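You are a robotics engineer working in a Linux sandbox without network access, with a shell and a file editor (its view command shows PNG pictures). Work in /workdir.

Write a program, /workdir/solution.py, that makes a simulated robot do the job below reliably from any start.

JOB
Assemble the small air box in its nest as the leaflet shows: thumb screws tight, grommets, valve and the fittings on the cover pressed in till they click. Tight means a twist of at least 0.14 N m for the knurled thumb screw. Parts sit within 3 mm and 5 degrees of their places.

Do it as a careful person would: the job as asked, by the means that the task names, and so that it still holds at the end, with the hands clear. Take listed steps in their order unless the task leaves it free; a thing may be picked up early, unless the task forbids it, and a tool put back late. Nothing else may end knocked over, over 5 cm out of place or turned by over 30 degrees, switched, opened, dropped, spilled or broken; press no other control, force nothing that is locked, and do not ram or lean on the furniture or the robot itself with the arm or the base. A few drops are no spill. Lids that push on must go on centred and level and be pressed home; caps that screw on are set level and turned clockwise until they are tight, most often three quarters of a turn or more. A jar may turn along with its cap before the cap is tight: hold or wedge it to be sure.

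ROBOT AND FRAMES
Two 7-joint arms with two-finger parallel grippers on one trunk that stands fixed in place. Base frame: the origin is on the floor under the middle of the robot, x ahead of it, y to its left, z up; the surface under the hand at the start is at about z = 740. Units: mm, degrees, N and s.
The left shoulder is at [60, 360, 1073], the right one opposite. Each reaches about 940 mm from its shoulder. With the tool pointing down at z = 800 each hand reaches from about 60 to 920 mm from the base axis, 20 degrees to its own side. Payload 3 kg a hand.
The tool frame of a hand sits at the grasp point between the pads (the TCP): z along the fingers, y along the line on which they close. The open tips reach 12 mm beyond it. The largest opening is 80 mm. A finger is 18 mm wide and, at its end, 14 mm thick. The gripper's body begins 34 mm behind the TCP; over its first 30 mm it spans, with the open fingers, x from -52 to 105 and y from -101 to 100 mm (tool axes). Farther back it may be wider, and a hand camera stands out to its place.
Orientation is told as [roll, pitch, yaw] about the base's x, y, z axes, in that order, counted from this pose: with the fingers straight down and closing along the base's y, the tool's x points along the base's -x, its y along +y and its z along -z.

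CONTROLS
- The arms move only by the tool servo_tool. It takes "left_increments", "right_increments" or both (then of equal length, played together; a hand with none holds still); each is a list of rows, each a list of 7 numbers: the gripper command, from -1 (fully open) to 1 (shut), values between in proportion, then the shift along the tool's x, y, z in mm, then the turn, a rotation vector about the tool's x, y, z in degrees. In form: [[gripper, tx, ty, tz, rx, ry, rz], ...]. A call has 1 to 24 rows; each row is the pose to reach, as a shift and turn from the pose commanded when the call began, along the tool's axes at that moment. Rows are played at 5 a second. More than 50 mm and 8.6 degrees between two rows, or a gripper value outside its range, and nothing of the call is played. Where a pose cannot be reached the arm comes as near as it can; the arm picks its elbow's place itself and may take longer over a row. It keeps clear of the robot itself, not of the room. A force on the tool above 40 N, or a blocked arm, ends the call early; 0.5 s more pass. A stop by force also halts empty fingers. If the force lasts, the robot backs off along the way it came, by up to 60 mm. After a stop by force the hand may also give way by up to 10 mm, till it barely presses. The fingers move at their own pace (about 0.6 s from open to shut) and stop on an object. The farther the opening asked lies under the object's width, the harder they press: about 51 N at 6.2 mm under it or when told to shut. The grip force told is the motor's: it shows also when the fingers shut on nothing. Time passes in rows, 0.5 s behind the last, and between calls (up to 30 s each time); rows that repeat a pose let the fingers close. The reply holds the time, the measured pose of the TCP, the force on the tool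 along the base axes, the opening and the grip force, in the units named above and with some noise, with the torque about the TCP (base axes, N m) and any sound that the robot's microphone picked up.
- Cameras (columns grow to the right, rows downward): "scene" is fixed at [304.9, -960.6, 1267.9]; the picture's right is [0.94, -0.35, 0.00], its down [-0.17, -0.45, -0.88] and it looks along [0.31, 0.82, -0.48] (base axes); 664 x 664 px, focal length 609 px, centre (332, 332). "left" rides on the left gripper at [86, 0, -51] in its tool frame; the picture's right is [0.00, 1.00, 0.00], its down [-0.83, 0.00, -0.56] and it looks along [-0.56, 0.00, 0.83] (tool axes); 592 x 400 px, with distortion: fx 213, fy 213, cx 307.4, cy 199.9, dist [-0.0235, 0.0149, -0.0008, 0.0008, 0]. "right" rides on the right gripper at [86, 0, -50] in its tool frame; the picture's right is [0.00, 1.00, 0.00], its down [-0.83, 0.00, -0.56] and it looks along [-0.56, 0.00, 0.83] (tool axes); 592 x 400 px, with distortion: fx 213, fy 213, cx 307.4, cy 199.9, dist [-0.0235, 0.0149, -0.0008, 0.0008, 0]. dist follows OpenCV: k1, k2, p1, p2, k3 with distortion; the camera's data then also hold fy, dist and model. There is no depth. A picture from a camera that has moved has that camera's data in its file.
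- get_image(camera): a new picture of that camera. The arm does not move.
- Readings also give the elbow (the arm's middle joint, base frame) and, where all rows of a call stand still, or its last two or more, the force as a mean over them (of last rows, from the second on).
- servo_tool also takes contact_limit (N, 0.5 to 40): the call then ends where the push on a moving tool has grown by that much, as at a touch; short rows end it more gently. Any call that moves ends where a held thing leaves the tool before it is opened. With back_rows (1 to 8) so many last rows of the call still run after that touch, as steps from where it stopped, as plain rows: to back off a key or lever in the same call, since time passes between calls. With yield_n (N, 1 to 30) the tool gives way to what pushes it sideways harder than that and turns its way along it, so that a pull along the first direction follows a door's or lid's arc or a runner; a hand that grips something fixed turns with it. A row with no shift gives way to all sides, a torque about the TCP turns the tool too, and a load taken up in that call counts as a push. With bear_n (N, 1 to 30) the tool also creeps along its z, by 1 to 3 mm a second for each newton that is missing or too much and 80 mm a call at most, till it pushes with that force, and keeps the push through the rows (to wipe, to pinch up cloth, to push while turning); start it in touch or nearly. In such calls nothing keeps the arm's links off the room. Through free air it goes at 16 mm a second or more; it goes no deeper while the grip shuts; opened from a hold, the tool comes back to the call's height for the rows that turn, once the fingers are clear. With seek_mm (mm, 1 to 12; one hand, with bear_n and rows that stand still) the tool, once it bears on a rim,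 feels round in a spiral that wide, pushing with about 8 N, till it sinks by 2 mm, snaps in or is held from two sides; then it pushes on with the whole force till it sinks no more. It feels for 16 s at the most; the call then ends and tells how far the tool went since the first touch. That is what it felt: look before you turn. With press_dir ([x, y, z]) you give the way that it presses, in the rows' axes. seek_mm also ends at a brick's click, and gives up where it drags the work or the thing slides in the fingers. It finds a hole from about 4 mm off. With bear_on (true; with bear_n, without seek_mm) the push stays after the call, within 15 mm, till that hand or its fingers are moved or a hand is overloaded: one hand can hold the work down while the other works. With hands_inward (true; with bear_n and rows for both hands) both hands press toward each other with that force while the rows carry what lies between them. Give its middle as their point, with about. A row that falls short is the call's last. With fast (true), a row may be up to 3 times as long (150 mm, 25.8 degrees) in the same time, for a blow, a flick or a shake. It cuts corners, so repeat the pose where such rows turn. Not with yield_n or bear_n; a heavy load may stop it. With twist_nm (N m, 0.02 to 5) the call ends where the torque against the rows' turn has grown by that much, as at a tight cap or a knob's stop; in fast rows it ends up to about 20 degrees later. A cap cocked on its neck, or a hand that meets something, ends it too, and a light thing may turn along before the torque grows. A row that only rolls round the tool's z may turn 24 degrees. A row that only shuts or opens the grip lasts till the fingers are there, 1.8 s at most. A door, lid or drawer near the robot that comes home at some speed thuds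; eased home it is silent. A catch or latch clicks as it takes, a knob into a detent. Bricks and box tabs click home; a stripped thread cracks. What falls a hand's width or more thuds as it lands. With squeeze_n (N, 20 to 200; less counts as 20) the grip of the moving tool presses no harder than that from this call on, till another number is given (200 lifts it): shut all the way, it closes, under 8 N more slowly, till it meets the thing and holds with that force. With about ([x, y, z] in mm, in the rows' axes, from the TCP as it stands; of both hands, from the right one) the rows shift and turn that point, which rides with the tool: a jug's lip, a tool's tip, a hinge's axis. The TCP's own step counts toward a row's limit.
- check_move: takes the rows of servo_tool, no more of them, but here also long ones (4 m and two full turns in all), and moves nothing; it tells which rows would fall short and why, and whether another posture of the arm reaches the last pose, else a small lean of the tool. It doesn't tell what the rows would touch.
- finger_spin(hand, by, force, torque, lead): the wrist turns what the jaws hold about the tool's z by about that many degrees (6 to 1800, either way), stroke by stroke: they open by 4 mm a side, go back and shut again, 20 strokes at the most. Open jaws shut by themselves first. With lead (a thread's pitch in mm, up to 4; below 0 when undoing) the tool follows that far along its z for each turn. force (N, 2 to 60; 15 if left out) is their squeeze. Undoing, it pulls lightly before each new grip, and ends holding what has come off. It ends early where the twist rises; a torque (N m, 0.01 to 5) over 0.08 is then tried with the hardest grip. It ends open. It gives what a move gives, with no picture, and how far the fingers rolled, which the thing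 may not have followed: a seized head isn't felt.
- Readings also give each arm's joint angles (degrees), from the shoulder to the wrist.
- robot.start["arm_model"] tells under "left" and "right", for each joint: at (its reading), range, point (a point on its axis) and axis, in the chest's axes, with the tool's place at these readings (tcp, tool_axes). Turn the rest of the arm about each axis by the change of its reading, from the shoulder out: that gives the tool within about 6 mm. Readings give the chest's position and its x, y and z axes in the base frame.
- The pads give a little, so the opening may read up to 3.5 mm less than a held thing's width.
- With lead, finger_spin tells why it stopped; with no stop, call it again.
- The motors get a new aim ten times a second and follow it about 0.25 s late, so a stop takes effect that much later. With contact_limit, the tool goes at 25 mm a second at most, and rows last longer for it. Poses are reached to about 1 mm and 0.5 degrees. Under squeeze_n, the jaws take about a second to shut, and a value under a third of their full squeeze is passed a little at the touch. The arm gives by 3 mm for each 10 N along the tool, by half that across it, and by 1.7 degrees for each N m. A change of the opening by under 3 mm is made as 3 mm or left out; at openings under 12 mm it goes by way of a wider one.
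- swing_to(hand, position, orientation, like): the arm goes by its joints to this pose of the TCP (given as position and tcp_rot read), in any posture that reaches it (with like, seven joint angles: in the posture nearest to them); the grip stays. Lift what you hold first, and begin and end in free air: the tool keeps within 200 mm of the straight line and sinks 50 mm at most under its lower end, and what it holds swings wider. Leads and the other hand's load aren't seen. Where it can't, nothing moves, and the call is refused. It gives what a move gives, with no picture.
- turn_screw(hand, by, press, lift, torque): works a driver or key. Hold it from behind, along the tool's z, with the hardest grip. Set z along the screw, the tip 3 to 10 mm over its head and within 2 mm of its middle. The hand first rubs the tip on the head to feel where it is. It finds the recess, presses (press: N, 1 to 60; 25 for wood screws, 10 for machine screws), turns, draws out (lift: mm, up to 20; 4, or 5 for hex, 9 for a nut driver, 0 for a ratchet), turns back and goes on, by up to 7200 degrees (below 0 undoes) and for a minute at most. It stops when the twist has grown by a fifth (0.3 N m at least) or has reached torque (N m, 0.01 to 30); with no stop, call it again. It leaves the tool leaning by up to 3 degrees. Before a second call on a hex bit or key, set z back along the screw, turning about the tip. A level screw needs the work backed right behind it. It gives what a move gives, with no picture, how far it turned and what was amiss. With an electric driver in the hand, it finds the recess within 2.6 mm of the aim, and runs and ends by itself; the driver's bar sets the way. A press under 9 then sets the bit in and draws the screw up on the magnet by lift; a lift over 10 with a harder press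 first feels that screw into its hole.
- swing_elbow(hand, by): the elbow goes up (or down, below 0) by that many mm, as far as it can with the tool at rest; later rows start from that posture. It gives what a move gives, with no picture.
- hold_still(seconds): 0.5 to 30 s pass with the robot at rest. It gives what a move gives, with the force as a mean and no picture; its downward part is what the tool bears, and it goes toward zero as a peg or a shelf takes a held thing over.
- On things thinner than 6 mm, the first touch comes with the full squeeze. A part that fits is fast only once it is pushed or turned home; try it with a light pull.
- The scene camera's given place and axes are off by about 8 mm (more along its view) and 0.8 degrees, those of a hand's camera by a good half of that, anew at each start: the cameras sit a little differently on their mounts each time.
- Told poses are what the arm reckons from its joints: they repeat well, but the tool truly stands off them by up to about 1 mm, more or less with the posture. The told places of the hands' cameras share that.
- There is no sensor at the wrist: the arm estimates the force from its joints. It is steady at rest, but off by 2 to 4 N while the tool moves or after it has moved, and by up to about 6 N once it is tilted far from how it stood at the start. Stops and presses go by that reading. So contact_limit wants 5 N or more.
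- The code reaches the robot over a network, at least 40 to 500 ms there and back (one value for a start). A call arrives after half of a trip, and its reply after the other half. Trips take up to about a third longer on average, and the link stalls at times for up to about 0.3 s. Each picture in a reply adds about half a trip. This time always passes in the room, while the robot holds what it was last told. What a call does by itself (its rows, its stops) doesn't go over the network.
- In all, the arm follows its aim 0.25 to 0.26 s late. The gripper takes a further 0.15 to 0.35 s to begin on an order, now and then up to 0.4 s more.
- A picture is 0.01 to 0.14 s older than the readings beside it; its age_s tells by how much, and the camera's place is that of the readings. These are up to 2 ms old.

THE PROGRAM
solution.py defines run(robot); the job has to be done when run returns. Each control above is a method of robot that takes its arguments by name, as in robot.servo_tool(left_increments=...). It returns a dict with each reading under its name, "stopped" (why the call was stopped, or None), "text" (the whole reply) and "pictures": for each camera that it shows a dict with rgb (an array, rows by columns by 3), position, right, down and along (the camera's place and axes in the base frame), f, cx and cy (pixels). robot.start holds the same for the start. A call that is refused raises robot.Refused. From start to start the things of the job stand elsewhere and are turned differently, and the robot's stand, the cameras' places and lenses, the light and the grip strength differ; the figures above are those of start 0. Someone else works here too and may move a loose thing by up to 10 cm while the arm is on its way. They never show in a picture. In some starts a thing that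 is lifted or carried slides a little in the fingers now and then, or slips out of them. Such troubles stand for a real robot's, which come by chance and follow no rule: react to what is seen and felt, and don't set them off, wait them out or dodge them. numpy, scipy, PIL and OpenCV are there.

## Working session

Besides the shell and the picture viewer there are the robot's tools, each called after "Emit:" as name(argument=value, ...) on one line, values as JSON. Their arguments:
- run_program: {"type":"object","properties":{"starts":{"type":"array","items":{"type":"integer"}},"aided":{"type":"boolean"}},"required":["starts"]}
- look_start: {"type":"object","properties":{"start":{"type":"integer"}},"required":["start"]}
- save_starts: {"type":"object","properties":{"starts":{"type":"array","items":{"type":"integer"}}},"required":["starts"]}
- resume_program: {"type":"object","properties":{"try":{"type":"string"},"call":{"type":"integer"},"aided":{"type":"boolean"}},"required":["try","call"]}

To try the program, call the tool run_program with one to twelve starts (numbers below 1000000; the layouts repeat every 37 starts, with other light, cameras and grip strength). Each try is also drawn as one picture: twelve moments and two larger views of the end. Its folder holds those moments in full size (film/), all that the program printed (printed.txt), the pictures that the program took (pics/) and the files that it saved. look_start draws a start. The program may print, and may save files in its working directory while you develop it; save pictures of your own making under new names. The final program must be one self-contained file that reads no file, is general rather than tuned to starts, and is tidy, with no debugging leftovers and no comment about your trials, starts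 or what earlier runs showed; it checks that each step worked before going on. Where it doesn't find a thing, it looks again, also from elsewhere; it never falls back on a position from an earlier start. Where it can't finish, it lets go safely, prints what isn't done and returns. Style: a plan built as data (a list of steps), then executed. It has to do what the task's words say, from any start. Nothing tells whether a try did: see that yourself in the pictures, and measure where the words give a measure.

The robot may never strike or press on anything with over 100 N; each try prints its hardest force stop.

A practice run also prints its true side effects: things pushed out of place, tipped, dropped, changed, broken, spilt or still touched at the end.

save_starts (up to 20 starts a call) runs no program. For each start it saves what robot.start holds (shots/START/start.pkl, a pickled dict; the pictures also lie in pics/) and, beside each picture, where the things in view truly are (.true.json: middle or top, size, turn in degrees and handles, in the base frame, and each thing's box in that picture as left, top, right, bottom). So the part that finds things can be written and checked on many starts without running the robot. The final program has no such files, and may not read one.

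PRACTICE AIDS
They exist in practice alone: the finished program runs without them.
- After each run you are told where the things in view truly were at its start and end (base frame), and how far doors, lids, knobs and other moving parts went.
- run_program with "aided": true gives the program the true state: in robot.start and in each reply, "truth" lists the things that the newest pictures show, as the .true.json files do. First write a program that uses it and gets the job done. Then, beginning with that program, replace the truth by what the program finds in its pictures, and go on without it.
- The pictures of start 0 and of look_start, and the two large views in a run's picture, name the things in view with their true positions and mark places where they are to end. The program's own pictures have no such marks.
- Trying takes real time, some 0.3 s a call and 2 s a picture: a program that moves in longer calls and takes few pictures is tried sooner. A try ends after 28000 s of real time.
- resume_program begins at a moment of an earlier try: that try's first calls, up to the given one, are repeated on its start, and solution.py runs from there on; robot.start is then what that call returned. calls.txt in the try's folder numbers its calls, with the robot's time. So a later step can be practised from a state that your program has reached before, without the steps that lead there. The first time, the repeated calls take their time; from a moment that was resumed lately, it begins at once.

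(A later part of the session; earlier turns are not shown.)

```bash
cd /workdir; wc -l src/*.py; cat src/40_arm.py; cat /tmp/small_old.txt | tail -45
```

```text
    90 src/10_geom.py
   150 src/20_shape.py
   102 src/25_parts.py
    89 src/28_hand.py
   252 src/30_view.py
   146 src/40_arm.py
   320 src/50_find.py
   233 src/60_plan.py
   201 src/65_bench.py
   381 src/70_job.py
    58 src/80_run.py
  2022 total

# ---------------------------------------------------------------------- arms

class Chain:
    """An arm with its elbow up. A posture is the forearm's bearing and dip and the three angles of the wrist."""

    def __init__(self, start, side):
        model = start["arm_model"][side]
        points, axes, tcp = (np.array(model[key]) for key in ("point", "axis", "tcp"))
        self.shoulder = start["chest position"] + points[1] @ start["chest axes"]
        self.upper, self.fore = np.linalg.norm(points[3] - points[[1, 4]], axis=1)
        self.crank = np.degrees(np.arcsin(np.linalg.norm(np.cross(unit(points[4] - points[3]), axes[4]))))
        self.length, self.offset = abs((tcp - points[5]) @ axes[6]), np.linalg.norm(np.cross(tcp - points[5], axes[6]))
        self.rolls = np.sort(np.sign(axes[6] @ model["tool_axes"][2]) * np.array(model["range"][6]))

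    def solve(self, poses):
        """The postures for tool poses, and about how many degrees each is from a limit (below 0: out of reach)."""
        along = poses[:, :3, 2]
        hub = poses[:, :3, 3] - self.length * along - self.shoulder
        out = unit(hub * (1, 1, 0))
        for _ in range(10):
            wrist = hub - self.offset * out
            span, bearing = np.linalg.norm(wrist, axis=1), np.arctan2(wrist[:, 1], wrist[:, 0])
            corner = np.arccos(np.clip((span ** 2 + self.fore ** 2 - self.upper ** 2) / (2 * span * self.fore), -1, 1))
            dip = corner - np.arcsin(wrist[:, 2] / span) + np.radians(self.crank)
            forearm = np.c_[np.cos(dip) * np.cos(bearing), np.cos(dip) * np.sin(bearing), -np.sin(dip)]
            out = forearm + out * (self.offset * np.cos(dip) / np.hypot(wrist[:, 0], wrist[:, 1]))[:, None]
            out = unit(out - along * np.sum(out * along, 1, keepdims=True))
        bearing, dip, hinge = np.degrees(bearing), np.degrees(dip), np.cross(out, along)[:, None]
        before, after = (hinge @ turn(Z, bearing) @ turn(Y, 90 + dip))[:, 0], (hinge @ poses[:, :3, :3])[:, 0]
        twist, bend, roll = np.degrees([np.arctan2(-before[:, 0], before[:, 1]),
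                                        np.arctan2(np.sum(forearm * out, 1), np.sum(forearm * along, 1)),
                                        np.arctan2(after[:, 0], after[:, 1])])
        roll = (roll - self.rolls.mean() + 180) % 360 + self.rolls.mean() - 180
        room = np.min([roll - self.rolls[0] - 3, self.rolls[1] - 3 - roll, 130 - abs(twist), bend - abs(twist) / 9, 160 - bend,
                       (self.upper + self.fore - 2 - span) / 2, (span - 220) / 2,
                       (np.sign(self.shoulder[1]) * poses[:, 1, 3] + 300) / 4,
                       90 - 30 * np.linalg.norm(hub - self.offset * out - wrist, axis=1)], axis=0)
        return np.c_[bearing, dip, twist, bend, roll], room

    def sweep(self, A, B):
        """Poses from A (left out) to B along the straight way, with the wrist's joints turning evenly."""
        a, b = self.solve(np.array([A, B]))[0]
        for count in itertools.count(int(gap(A, B)[0] / 45) + 1):
            t = np.linspace(0, 1, count + 1)[:, None]
            bearing, dip, twist, bend, roll = (a + (b - a) * t).T
            R = turn(Z, bearing) @ turn(Y, 90 + dip) @ turn(Z, twist) @ turn(Y, bend) @ turn(Z, roll)
            if np.linalg.norm(rotvec(R[1:] @ np.swapaxes(R[:-1], 1, 2)), axis=1).max() < 8 and abs(b - a).max() < 10 * count:
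                return list(frame(A[:3, 3] + (B[:3, 3] - A[:3, 3]) * t, R)[1:])


def between(A, B, mm=45.0, degrees=8.0):
    """Poses from A (left out) to B along the straight way."""
    distance, turned = gap(A, B)
    t = np.linspace(0, 1, int(np.ceil(max(distance / mm, turned / degrees, 1))) + 1)[1:, None]
    way = Rotation.from_rotvec(rotvec(A[:3, :3].T @ B[:3, :3]) * t, degrees=True).as_matrix()
    return list(frame(A[:3, 3] + (B[:3, 3] - A[:3, 3]) * t, A[:3, :3] @ way))


class Setback(Exception):
    """Something did not go as planned."""


class Arm:
    """An arm and its hand. What the hand holds is a thing whose pose is in the tool frame."""

    def __init__(self, robot, side):
        self.robot, self.side, self.chain = robot, side, Chain(robot.start, side)
        self.rig, self.heard = Rig(), set()
        self.held, self.width, self.gripped = None, 0.0, 0.0     # also how wide it is there, and the opening that held it
        self.home = frame((360, np.sign(self.chain.shoulder[1]) * 470, 1010), DOWN)
        self.read(robot.start)
        self.asked, self.first_joints = self.opening, self.joints

    @property
    def pose(self):
        return shifted(self.told, self.rig.offset)

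    @property
    def clicked(self):
        return bool(self.heard & {"snap", "click"})

    def read(self, reply):
        rpy = Rotation.from_euler("xyz", reply[self.side + "_tcp_rot"], degrees=True)
        self.told = frame(reply[self.side + "_position"], rpy.as_matrix() @ DOWN)
        self.opening, self.grip_force, self.torque, self.elbow, self.joints = (
            reply[self.side + key] for key in ("_gripper_width", "_finger_force", "_ft_torque", "_elbow", "_joint angles"))
        self.trouble = reply.get("stopped") or next((key for key in reply if "out of reach" in key), "")
        self.heard |= {word for word in ("snap", "click", "pop") if word in str(reply.get("heard"))}
        self.reply = reply

    def rows(self, poses):
        steps = inverse(self.pose) @ np.array(poses)
        rows = np.c_[np.full(len(steps), 1 - self.asked / 40), steps[:, :3, 3], rotvec(steps[:, :3, :3])]
        return {self.side + "_increments": rows.tolist()}

    def play(self, poses, opening=None, **options):
        """Runs through the poses. False if the arm was stopped or fell short."""
        self.asked = self.asked if opening is None else float(np.clip(opening, 0, 80))
        for first in range(0, len(poses), 24):
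            self.read(self.robot.servo_tool(**self.rows(poses[first:first + 24]), **options))
            if self.trouble:
                return False
        return True

    def follow(self, poses, opening=None):
        """Runs through poses in free air and comes to rest at the last."""
        if not self.play(poses + poses[-1:], opening):
            raise Setback(f"the {self.side} arm stopped: {self.trouble}")

    def move(self, pose, opening=None, speed=150.0):
        self.follow(between(self.pose, pose, speed / 5), opening)

    def settle(self, pose):
        """Goes to a pose close by and takes out what the move leaves over."""
        for _ in range(3):
            if gap(self.pose, pose)[0] > 0.3:
                self.move(pose)

    def feel(self, pose):
        """Goes slowly to a pose below, or till the hand touches something. Tells by how much it stays too high."""
        self.play(between(self.pose, pose, 2.2) + [pose], contact_limit=6)
        return self.pose[2, 3] - pose[2, 3]

    def bear(self, force, rows=6, **options):
        """Pushes straight down with a force."""
        self.play([self.pose] * rows, bear_n=force, press_dir=(-self.pose[2, :3]).tolist(), **options)

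    def raise_elbow(self):
        """The elbow strays sideways over many moves. This brings it back up, with the tool at rest."""
        aside = turn(Z, self.chain.solve(self.pose[None])[0][0, 0]) @ Y
        for _ in range(2):
            if abs((self.elbow - self.chain.shoulder) @ aside) > 45:
                self.read(self.robot.swing_elbow(hand=self.side, by=300))

    def unwind(self):
        """At home: takes the arm back to the kind of posture that it began with."""
        self.read(self.robot.swing_to(hand=self.side, position=self.home[:3, 3].tolist(), orientation=[0, 0, 0],
                                      like=self.first_joints))

    def jaws(self, opening, **options):
        self.play([self.pose], opening, **options)

    def look(self):
        picture = self.robot.get_image(camera=self.side)["pictures"][self.side]
        return View(picture, self.rig, self.told, self.opening)
```

```bash
cd /workdir; cat src/70_job.py
```

```text
# -------------------------------------------------------------------- the job

@dataclass(frozen=True, eq=False)
class Seat:
    """Where a part goes, in the frame of its base. Heights count from there."""
    kind: str
    base: str
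    pose: np.ndarray
    entry: float            # the height at which the part meets the rim of its place
    let_go: float           # the height at which the jaws may open
    push: float = 0         # the force with which it is pushed home
    rest: float = 0         # for parts that click in: the height at which they lie before that


def ring(radius, *angles):
    return [radius * turn(Z, a + b) @ X for a in angles for b in (0, 180)]


# The offsets from its aim at which a part is tried in its place, in rounds with a new look before each.
PECKS = ([0 * X] + ring(1.1, 0, 60, 120), [0 * X] + ring(1.9, 30, 90, 150), ring(0.7, 90) + ring(2.2, 0, 60, 120))


class Job(Bench):
    """Picks parts up and fits them."""

    def __init__(self, robot, wanted):
        super().__init__(robot, wanted)
        self.sore, self.filled, self.done, self.random = [], {}, set(), np.random.default_rng(0)

    def seated(self, seat, above=0.0):
        return Thing(seat.kind, SHAPES[seat.kind], raised(self.the(seat.base).pose @ seat.pose, above))

    def table_sites(self, kind, arms, choice=None, as_it_is=None):
        """Sites on the bare table where a part can be set down."""
        (x, y), relief = self.the("housing").pose[:2, 3], self.relief()
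        return [site(thing, arms, relief, self.sore, choice, HANDLING[kind].rights, price)
                for spot in free_spots(kind, self.arms, relief, (x - 240, x + 100, y - 450, y + 450), 2)
                for thing, price in resting(kind, spot, as_it_is)]

    def stops(self, kind):
        """Pairs of sites for setting a part down and taking it up again: on the table, or in a free hole of the trays."""
        relief = self.relief()
        stops = [(down, site(down.thing, self.arms, relief, self.sore)) for down in self.table_sites(kind, self.arms)]
        for hole, yaw in itertools.product(HANDLING[kind].holes, range(0, 360, 30)):
            seat = Seat(kind, "trays", flat(*hole, yaw), 8, 2)
            thing = self.seated(seat)
            if relief.at(thing.middle, 26) < thing.pose[2, 3] + seat.entry + 2:
                stop = site(thing, self.arms, relief, self.sore)
                stop.seat = seat
                stops.append((stop, stop))
        return stops

    def way(self, thing, seat, toll=2.0):
        """The moves that take a part to its seat. Without a seat, or from a tight spot, the one that takes it into the open."""
        relief = self.relief()
        start = [site(thing, self.arms, relief, self.sore)]
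        ends = [site(self.seated(seat, seat.let_go), self.arms, relief, self.sore)] if seat else self.table_sites(thing.kind, self.arms)
        way = cheapest_way(start, ends)
        if seat and not (way and way[0].price < 3 + toll):
            way = cheapest_way(start, ends, self.stops(thing.kind), toll)
        effort = way[0].effort if way else np.inf
        if effort > 5.5 and not HANDLING[thing.kind].large:
            tight = pinch(thing, self.arms, self.relief(thing), self.sore, self.random)
            if tight.prices.min() + 2.5 < effort:
                return cheapest_way([tight], self.table_sites(thing.kind, self.arms, tight.grasps, thing.pose[:3, :3])) or way
        return way

    def choose(self, seat):
        """The part that is easiest to take to a seat, and an arm for it."""
        relief = self.relief()
        end = site(self.seated(seat, seat.let_go), self.arms, relief)
        moves = [Move(site(thing, self.arms, relief, self.sore), end) for thing in self.loose(seat.kind)]
        move = min(moves, key=lambda m: min(m.price, m.start.prices.min() + 6, 99) - 3 * m.start.thing.score)
        return move.start.thing, self.arms[move.arm] if move.price < np.inf else self.nearer_arm(move.start.thing.middle)

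    def find(self, seat):
        """The part for a seat, seen from close by. One in doubt is taken only if the whole bench shows no better."""
        for _ in range(2):
            for _ in itertools.chain([None], self.search(seat.kind)):
                while self.loose(seat.kind):
                    thing, arm = self.choose(seat)
                    if self.examine(arm, thing):
                        return thing
            self.refuted.clear()
            self.obscure.add(seat.kind)
        raise Setback(f"no {seat.kind} is to be seen")

    def grip(self, arm, kind, width):
        """Closes the jaws on a part. False if they don't meet it at about that width."""
        handling = HANDLING[kind]
        arm.jaws(handling.squash * width, squeeze_n=handling.squeeze)
        return arm.grip_force > 3.5 and arm.opening < width + 2.5 and (handling.squash or arm.opening > width - 4.5)

    def take(self, move):
        """Grips a part and lifts it."""
        arm, thing = self.arms[move.arm], move.start.thing
        self.travel(arm, raised(move.take, 35), move.opening)
        seen = fit(thing, [arm.look()], self.beside(thing), (5, 3, 2, 1.5), SLIDING, thing)
        if seen.score < 0.15:
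            raise Setback(f"the {thing.kind} has moved")
        tool = shifted(move.take, 0.75 * (seen.middle - thing.middle))
        self.sore.append(tool)
        arm.settle(raised(tool, 28))
        if arm.feel(tool) > 2:
            raise Setback(f"the hand met something on its way to the {thing.kind}")
        as_planned = self.grip(arm, thing.kind, move.width)
        if not (as_planned or move.start.pinched and arm.opening > 3 and arm.grip_force > 3.5):
            arm.jaws(move.opening)
            raise Setback(f"the jaws did not close on the {thing.kind} as planned")
        self.things.remove(thing)
        arm.held = thing.at(shifted(inverse(move.grasp), (tool - arm.pose)[2, 3] * arm.pose[2, :3]))
        arm.width, arm.gripped = move.width if as_planned else arm.opening + 1, arm.opening
        arm.heard -= {"snap", "click"}
        arm.move(raised(arm.pose, 35), speed=70)
        self.check_load(arm, arm.look())
        self.sore.pop()
        return arm

    def check_load(self, arm, view):
        """Measures how the held part lies between the jaws."""
        held = arm.held
        slides = [held.pose] + [shifted(held.pose, d * way) for d in (-3, 3, 7) for way in (Z, -arm.pose[2, :3])] \
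            + [twisted(held.pose, turn(Y, a), 7 * Z) for a in (-14, 14)]
        squashes = [1] + [(arm.opening + 1) / arm.width] * bool(8 < arm.opening < arm.width - 2.5)
        fits = [fit(held.at(T), [view.from_tool(squash)], (), (4, 3, 2, 1.5), IN_JAWS, held.at(T))
                for T in slides for squash in squashes]
        best = max(fits, key=lambda t: t.score * (1.2 if t in fits[:len(squashes)] else 1))
        empty = arm.grip_force < 2 or arm.opening < arm.gripped - 3
        if best.score > (0.4 if empty else 0.2):
            arm.held = best
        elif empty or arm.gripped < 3:
            raise Setback(f"the {held.kind} is not in the hand")

    def grasp(self, arm):
        """The grasp that a hand has, as the only choice."""
        return inverse(arm.held.pose)[None], np.array([arm.width]), np.zeros(1)

    def release(self, arm, opening):
        thing, arm.held = arm.held.at(arm.pose @ arm.held.pose), None
        self.things.append(thing)
        arm.jaws(opening)
        arm.move(raised(arm.pose, 25), speed=70)
        return thing

    def set_down(self, arm, end=None):
        """Sets the held part on the table: at a planned site if that will do, else at the easiest."""
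        kind, choice = arm.held.kind, self.grasp(arm)
        sites = [site(end.thing, [arm], self.relief(), self.sore, choice, HANDLING[kind].rights)] if end else []
        if not sites or sites[0].prices.min() > 8:
            sites += self.table_sites(kind, [arm], choice, (arm.pose @ arm.held.pose)[:3, :3])
        best = min(sites, key=lambda s: s.prices.min(), default=None)
        if not best or best.prices.min() == np.inf:
            raise Setback(f"there is no place for the {kind}")
        self.travel(arm, raised(best.tools[0, 0], 14))
        arm.feel(raised(best.tools[0, 0], -2))
        return self.release(arm, best.openings[0, 0])

    def insert(self, arm, seat, base=None):
        """Puts the held part into its place and lets it go. The base is looked at from there, unless it is given."""
        known, hover, hidden = self.the(seat.base), seat.entry + 14, bool(base)
        target = site(self.seated(seat, seat.let_go), [arm], self.relief(), self.sore, choice=self.grasp(arm))
        if target.prices.min() == np.inf:
            raise Setback(f"the {seat.kind} can't be fitted with this grasp")
        base, home = base or known, inverse(known.pose) @ raised(target.tools[0, 0], -seat.let_go) @ arm.held.pose
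        shallow = seat.rest > seat.entry - 4        # its height doesn't tell whether it is in: that has to be felt for

        def tool(above, aside=0 * X):
            return shifted(base.pose @ home @ inverse(arm.held.pose), above * Z + turn(Z, heading(target.tools[0, 0])) @ aside)

        def high():
            return arm.pose[2, 3] - tool(0)[2, 3]

        self.travel(arm, tool(hover))
        for pecks in PECKS:
            for _ in range(3):
                view = arm.look()
                self.check_load(arm, view)
                base = base if hidden else self.sighted(known, [view])
                miss = gap(arm.pose, tool(hover))
                arm.settle(tool(hover))
                if miss[0] < 1.5 and miss[1] < 2:
                    break
            for aside in [0 * X] if shallow else pecks:
                arm.settle(tool(high(), aside))
                arm.feel(tool(seat.let_go - 1.5, aside))
                if shallow and high() > seat.let_go + 1.5:
                    arm.bear(20, 3, seek_mm=3)
                if high() < seat.let_go + 2 or shallow and "sank" in arm.trouble and high() < seat.entry + 1:
                    return self.release(arm, target.openings[0, 0])
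                arm.move(raised(arm.pose, max(seat.entry + 3 - high(), 3)))
            arm.move(tool(hover), speed=70)
        self.sore.append(tool(seat.let_go))
        raise Setback(f"the {seat.kind} does not go in")

    def check_seat(self, arm, thing, seat):
        """Looks how a part lies on its base, and gives the pose that it should have."""
        views = self.look_round(arm, thing.skin[::len(thing.skin) // 30], (140, 180, 230), 3, self.relief(thing))
        base, seen = self.the(seat.base), fit(thing, views, self.beside(thing))
        if seen.score < 0.2:
            raise Setback(f"the {seat.kind} is not in its place")
        thing.pose, symmetry = base.pose @ inverse(self.sighted(base, views).pose) @ seen.pose, HANDLING[seat.kind].symmetry
        return min((self.seated(seat).pose @ flat(0, 0, 0, k * 360 / symmetry) for k in range(symmetry)),
                   key=lambda pose: gap(pose, thing.pose)[1])

    def align(self, arm, thing, seat):
        """Checks a part that has just been let go. One that nothing guides is gripped again and shifted till it lies true."""
        tool, opening = raised(arm.pose, -25), arm.opening
        for last in (seat.kind not in ("filter", "cover"), False, False, True):
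            goal = self.check_seat(arm, thing, seat)
            distance, turned = gap(thing.pose, goal)
            fault = np.linalg.norm((place(goal, thing.shape.skin) - thing.skin)[:, :2], axis=1).max()
            if last or fault < 0.8 or distance > 4 or tilt(thing.pose) > 1.2:
                break
            self.travel(arm, raised(tool, 25), opening)
            arm.settle(raised(tool, 25))
            if arm.feel(tool) > 2 or not self.grip(arm, thing.kind, arm.width):
                arm.jaws(opening)
                raise Setback(f"the {thing.kind} could not be gripped again")
            tool = shifted(twisted(arm.pose, turn(Z, heading(goal) - heading(thing.pose)), thing.pose[:3, 3]),
                           (goal - thing.pose)[:3, 3] * (1, 1, 0))
            arm.move(raised(arm.pose, 1.5))
            arm.settle(raised(tool, 1.5))
            arm.settle(tool)
            arm.jaws(opening)
            arm.move(raised(tool, 25), speed=70)
        if distance > 2 or turned > (1.5 if thing.shape.radius > 50 else 4):
            raise Setback(f"the {seat.kind} lies {distance:.1f} mm and {turned:.1f} degrees off its place")

    def set_aside(self, thing):
        if self.examine(self.nearer_arm(thing.middle), thing):
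            self.carry(thing, None)

    def clear_off(self, thing):
        """Sets aside what lies on a large part."""
        outline = cv2.convexHull(thing.skin[:, :2].astype("f4"))
        for rider in (t for t in self.loose() if t.kind in SMALL):
            if max(cv2.pointPolygonTest(outline, tuple(p[:2]), True) for p in rider.skin[::5]) > 1:
                self.set_aside(rider)

    def make_room(self, thing):
        """Sets aside the nearest loose thing that may be in the way of the hand."""
        def distance(other):
            return np.linalg.norm(other.skin - thing.middle, axis=1).min()

        for other in sorted((t for t in self.loose() if t is not thing and distance(t) < 110), key=distance):
            if self.way(other, None):
                return self.set_aside(other)

    def carry(self, thing, seat):
        """Takes a part to its seat, by way of the table if one grasp won't do. Gives the arm and the part."""
        for toll in range(2, 14, 2):
            way = self.way(thing, seat, toll)
            if not way:
                if seat:
                    self.make_room(thing)
                raise Setback(f"there was no way to grip the {thing.kind}")
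            arm, end = self.arms[way[0].arm], way[0].end
            if seat and len(way) == 1 and not way[0].start.pinched:
                base = None
                if seat.kind in LARGE:      # it will hide its base, so that is looked at first
                    self.travel(arm, raised(way[0].give, 60), 80)
                    base = self.sighted(self.the(seat.base), [arm.look()])
                return arm, self.insert(self.take(way[0]), seat, base)
            thing = self.insert(self.take(way[0]), end.seat) if end.seat else self.set_down(self.take(way[0]), end)
            if not self.examine(self.arms[way[len(way) > 1].arm], thing) and seat:
                raise Setback(f"the {thing.kind} is not where it was set down")
            if not seat:
                return arm, thing
        raise Setback(f"the {thing.kind} does not come to lie as needed")

    def fit_part(self, seat):
        """Finds a part and puts it in its place."""
        thing = self.find(seat)
        if thing.kind in LARGE:
            self.clear_off(thing)
        arm, thing = self.carry(thing, seat)
        if not seat.push and seat.kind != "screw":
            self.align(arm, thing, seat)
        self.fitted.append(thing)
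        self.filled[seat] = thing, arm

    def unfit(self, seat, why):
        """Takes note that a part is not in its place after all."""
        self.fitted.remove(self.filled.pop(seat)[0])
        self.done -= {step for step in self.done if seat in step}
        return Setback(why)

    def upright(self, arm, point, opening, *without):
        """The best pose with the tool straight down at a point."""
        tools, relief = frame(point, turn(Z, np.arange(0, 360, 15)) @ DOWN), self.relief(*without)
        postures, room = arm.chain.solve(np.concatenate([tools, [arm.pose]]))
        prices = relief.crowding(tools, BODY, BODY_GRADES) + relief.crowding(tools, finger_points(opening), FINGER_GRADES) \
            + abs(postures[:-1] - postures[-1]).max(1) / 300 + 5 * (1 - room[:-1] / 40).clip(0) ** 2
        return tools[np.argmin(prices)]

    def press(self, seat):
        """Pushes a part home with the shut fingertips, harder and harder till it has clicked."""
        (thing, arm), home = self.filled[seat], self.seated(seat)
        top = place(home.pose, (0, 0, thing.shape.skin[:, 2].max()))
        if self.relief(thing).at(top) > top[2]:     # it has since been built over
            return
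        tool = self.upright(arm, top + TIP * Z, 0, thing)
        self.travel(arm, raised(tool, seat.entry + 5), 0)
        high = arm.feel(raised(tool, -4)) - 4
        if -3 < high < seat.rest + 3:
            arm.bear(seat.push, 8)
            for pace in (1, 2.5, 4.5) if seat.rest else ():
                if not arm.clicked or arm.pose[2, 3] - tool[2, 3] > 3:
                    arm.bear(15)
                    arm.play([raised(arm.pose, -depth) for depth in np.arange(pace, 16, pace)])
                    arm.bear(8)
            high = arm.pose[2, 3] - tool[2, 3]
        arm.move(raised(tool, 25), speed=70)
        if abs(high) > (3.5 if seat.rest and arm.clicked else 2.4):
            raise self.unfit(seat, f"the {seat.kind} does not sit as deep as it should")
        thing.pose = home.pose

    def over_screw(self, seat):
        """Brings the open jaws round the head of a screw."""
        (screw, arm), cover = self.filled[seat], self.the("cover")
        head = inverse(cover.pose) @ self.upright(arm, place(screw.pose, (0, 0, 43.5)), 32, screw)
        self.travel(arm, raised(cover.pose @ head, 30), 32)
        head = self.sighted(cover, [arm.look()]).pose @ head
        arm.settle(raised(head, 18))
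        if arm.feel(head) > 3:
            raise Setback("the hand met something on its way to a screw")
        return arm

    def run_down(self, seat):
        """Spins a screw in till it bears on the cover."""
        screw = self.filled[seat][0]
        screw.pose = self.seated(seat).pose
        arm = self.over_screw(seat)
        if not self.grip(arm, "screw", 21.3):
            arm.jaws(32)
            raise self.unfit(seat, "a screw does not stand in its hole")
        arm.jaws(32)
        for _ in range(4):
            arm.read(arm.robot.finger_spin(hand=arm.side, by=1800, force=15, torque=0.18, lead=0.8))
            if "twist" in arm.trouble:
                break
        else:
            raise Setback("a screw does not draw tight")
        arm.jaws(32)
        screw.pose = self.seated(seat, -5.5).pose

    def tighten(self, seat):
        """Gives a screw a last turn with the hardest grip."""
        arm = self.over_screw(seat)
        for _ in range(6):
            start = arm.pose
            arm.jaws(0, squeeze_n=200)
            arm.play([start @ flat(0, 0, 0, a) for a in range(3, 46, 3)], twist_nm=0.3)
            tight = bool(arm.trouble)
            if tight:
                arm.play([arm.pose @ flat(0, 0, 0, a) for a in range(3, 19, 3)])
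            arm.jaws(32)
            arm.move(start)
            if tight:
                return
        raise Setback("a screw does not get tight")

    def hands_clear(self):
        for arm in self.arms:
            self.park(arm)

    def recover(self):
        """After a setback: hands up, and what they hold back on the table."""
        for arm in self.arms:
            if arm.held:
                try:
                    arm.play(between(arm.pose, raised(arm.pose, 20), 14))
                    self.check_load(arm, arm.look())
                    self.set_down(arm)
                except Setback:
                    if arm.held:
                        self.last_seen[arm.held.kind], arm.held = place(arm.pose, arm.held.middle), None
                        self.refuted.clear()
            if arm.pose[2, 3] < TABLE + 160:
                arm.play(between(arm.pose, raised(arm.pose, 30), 14))
```

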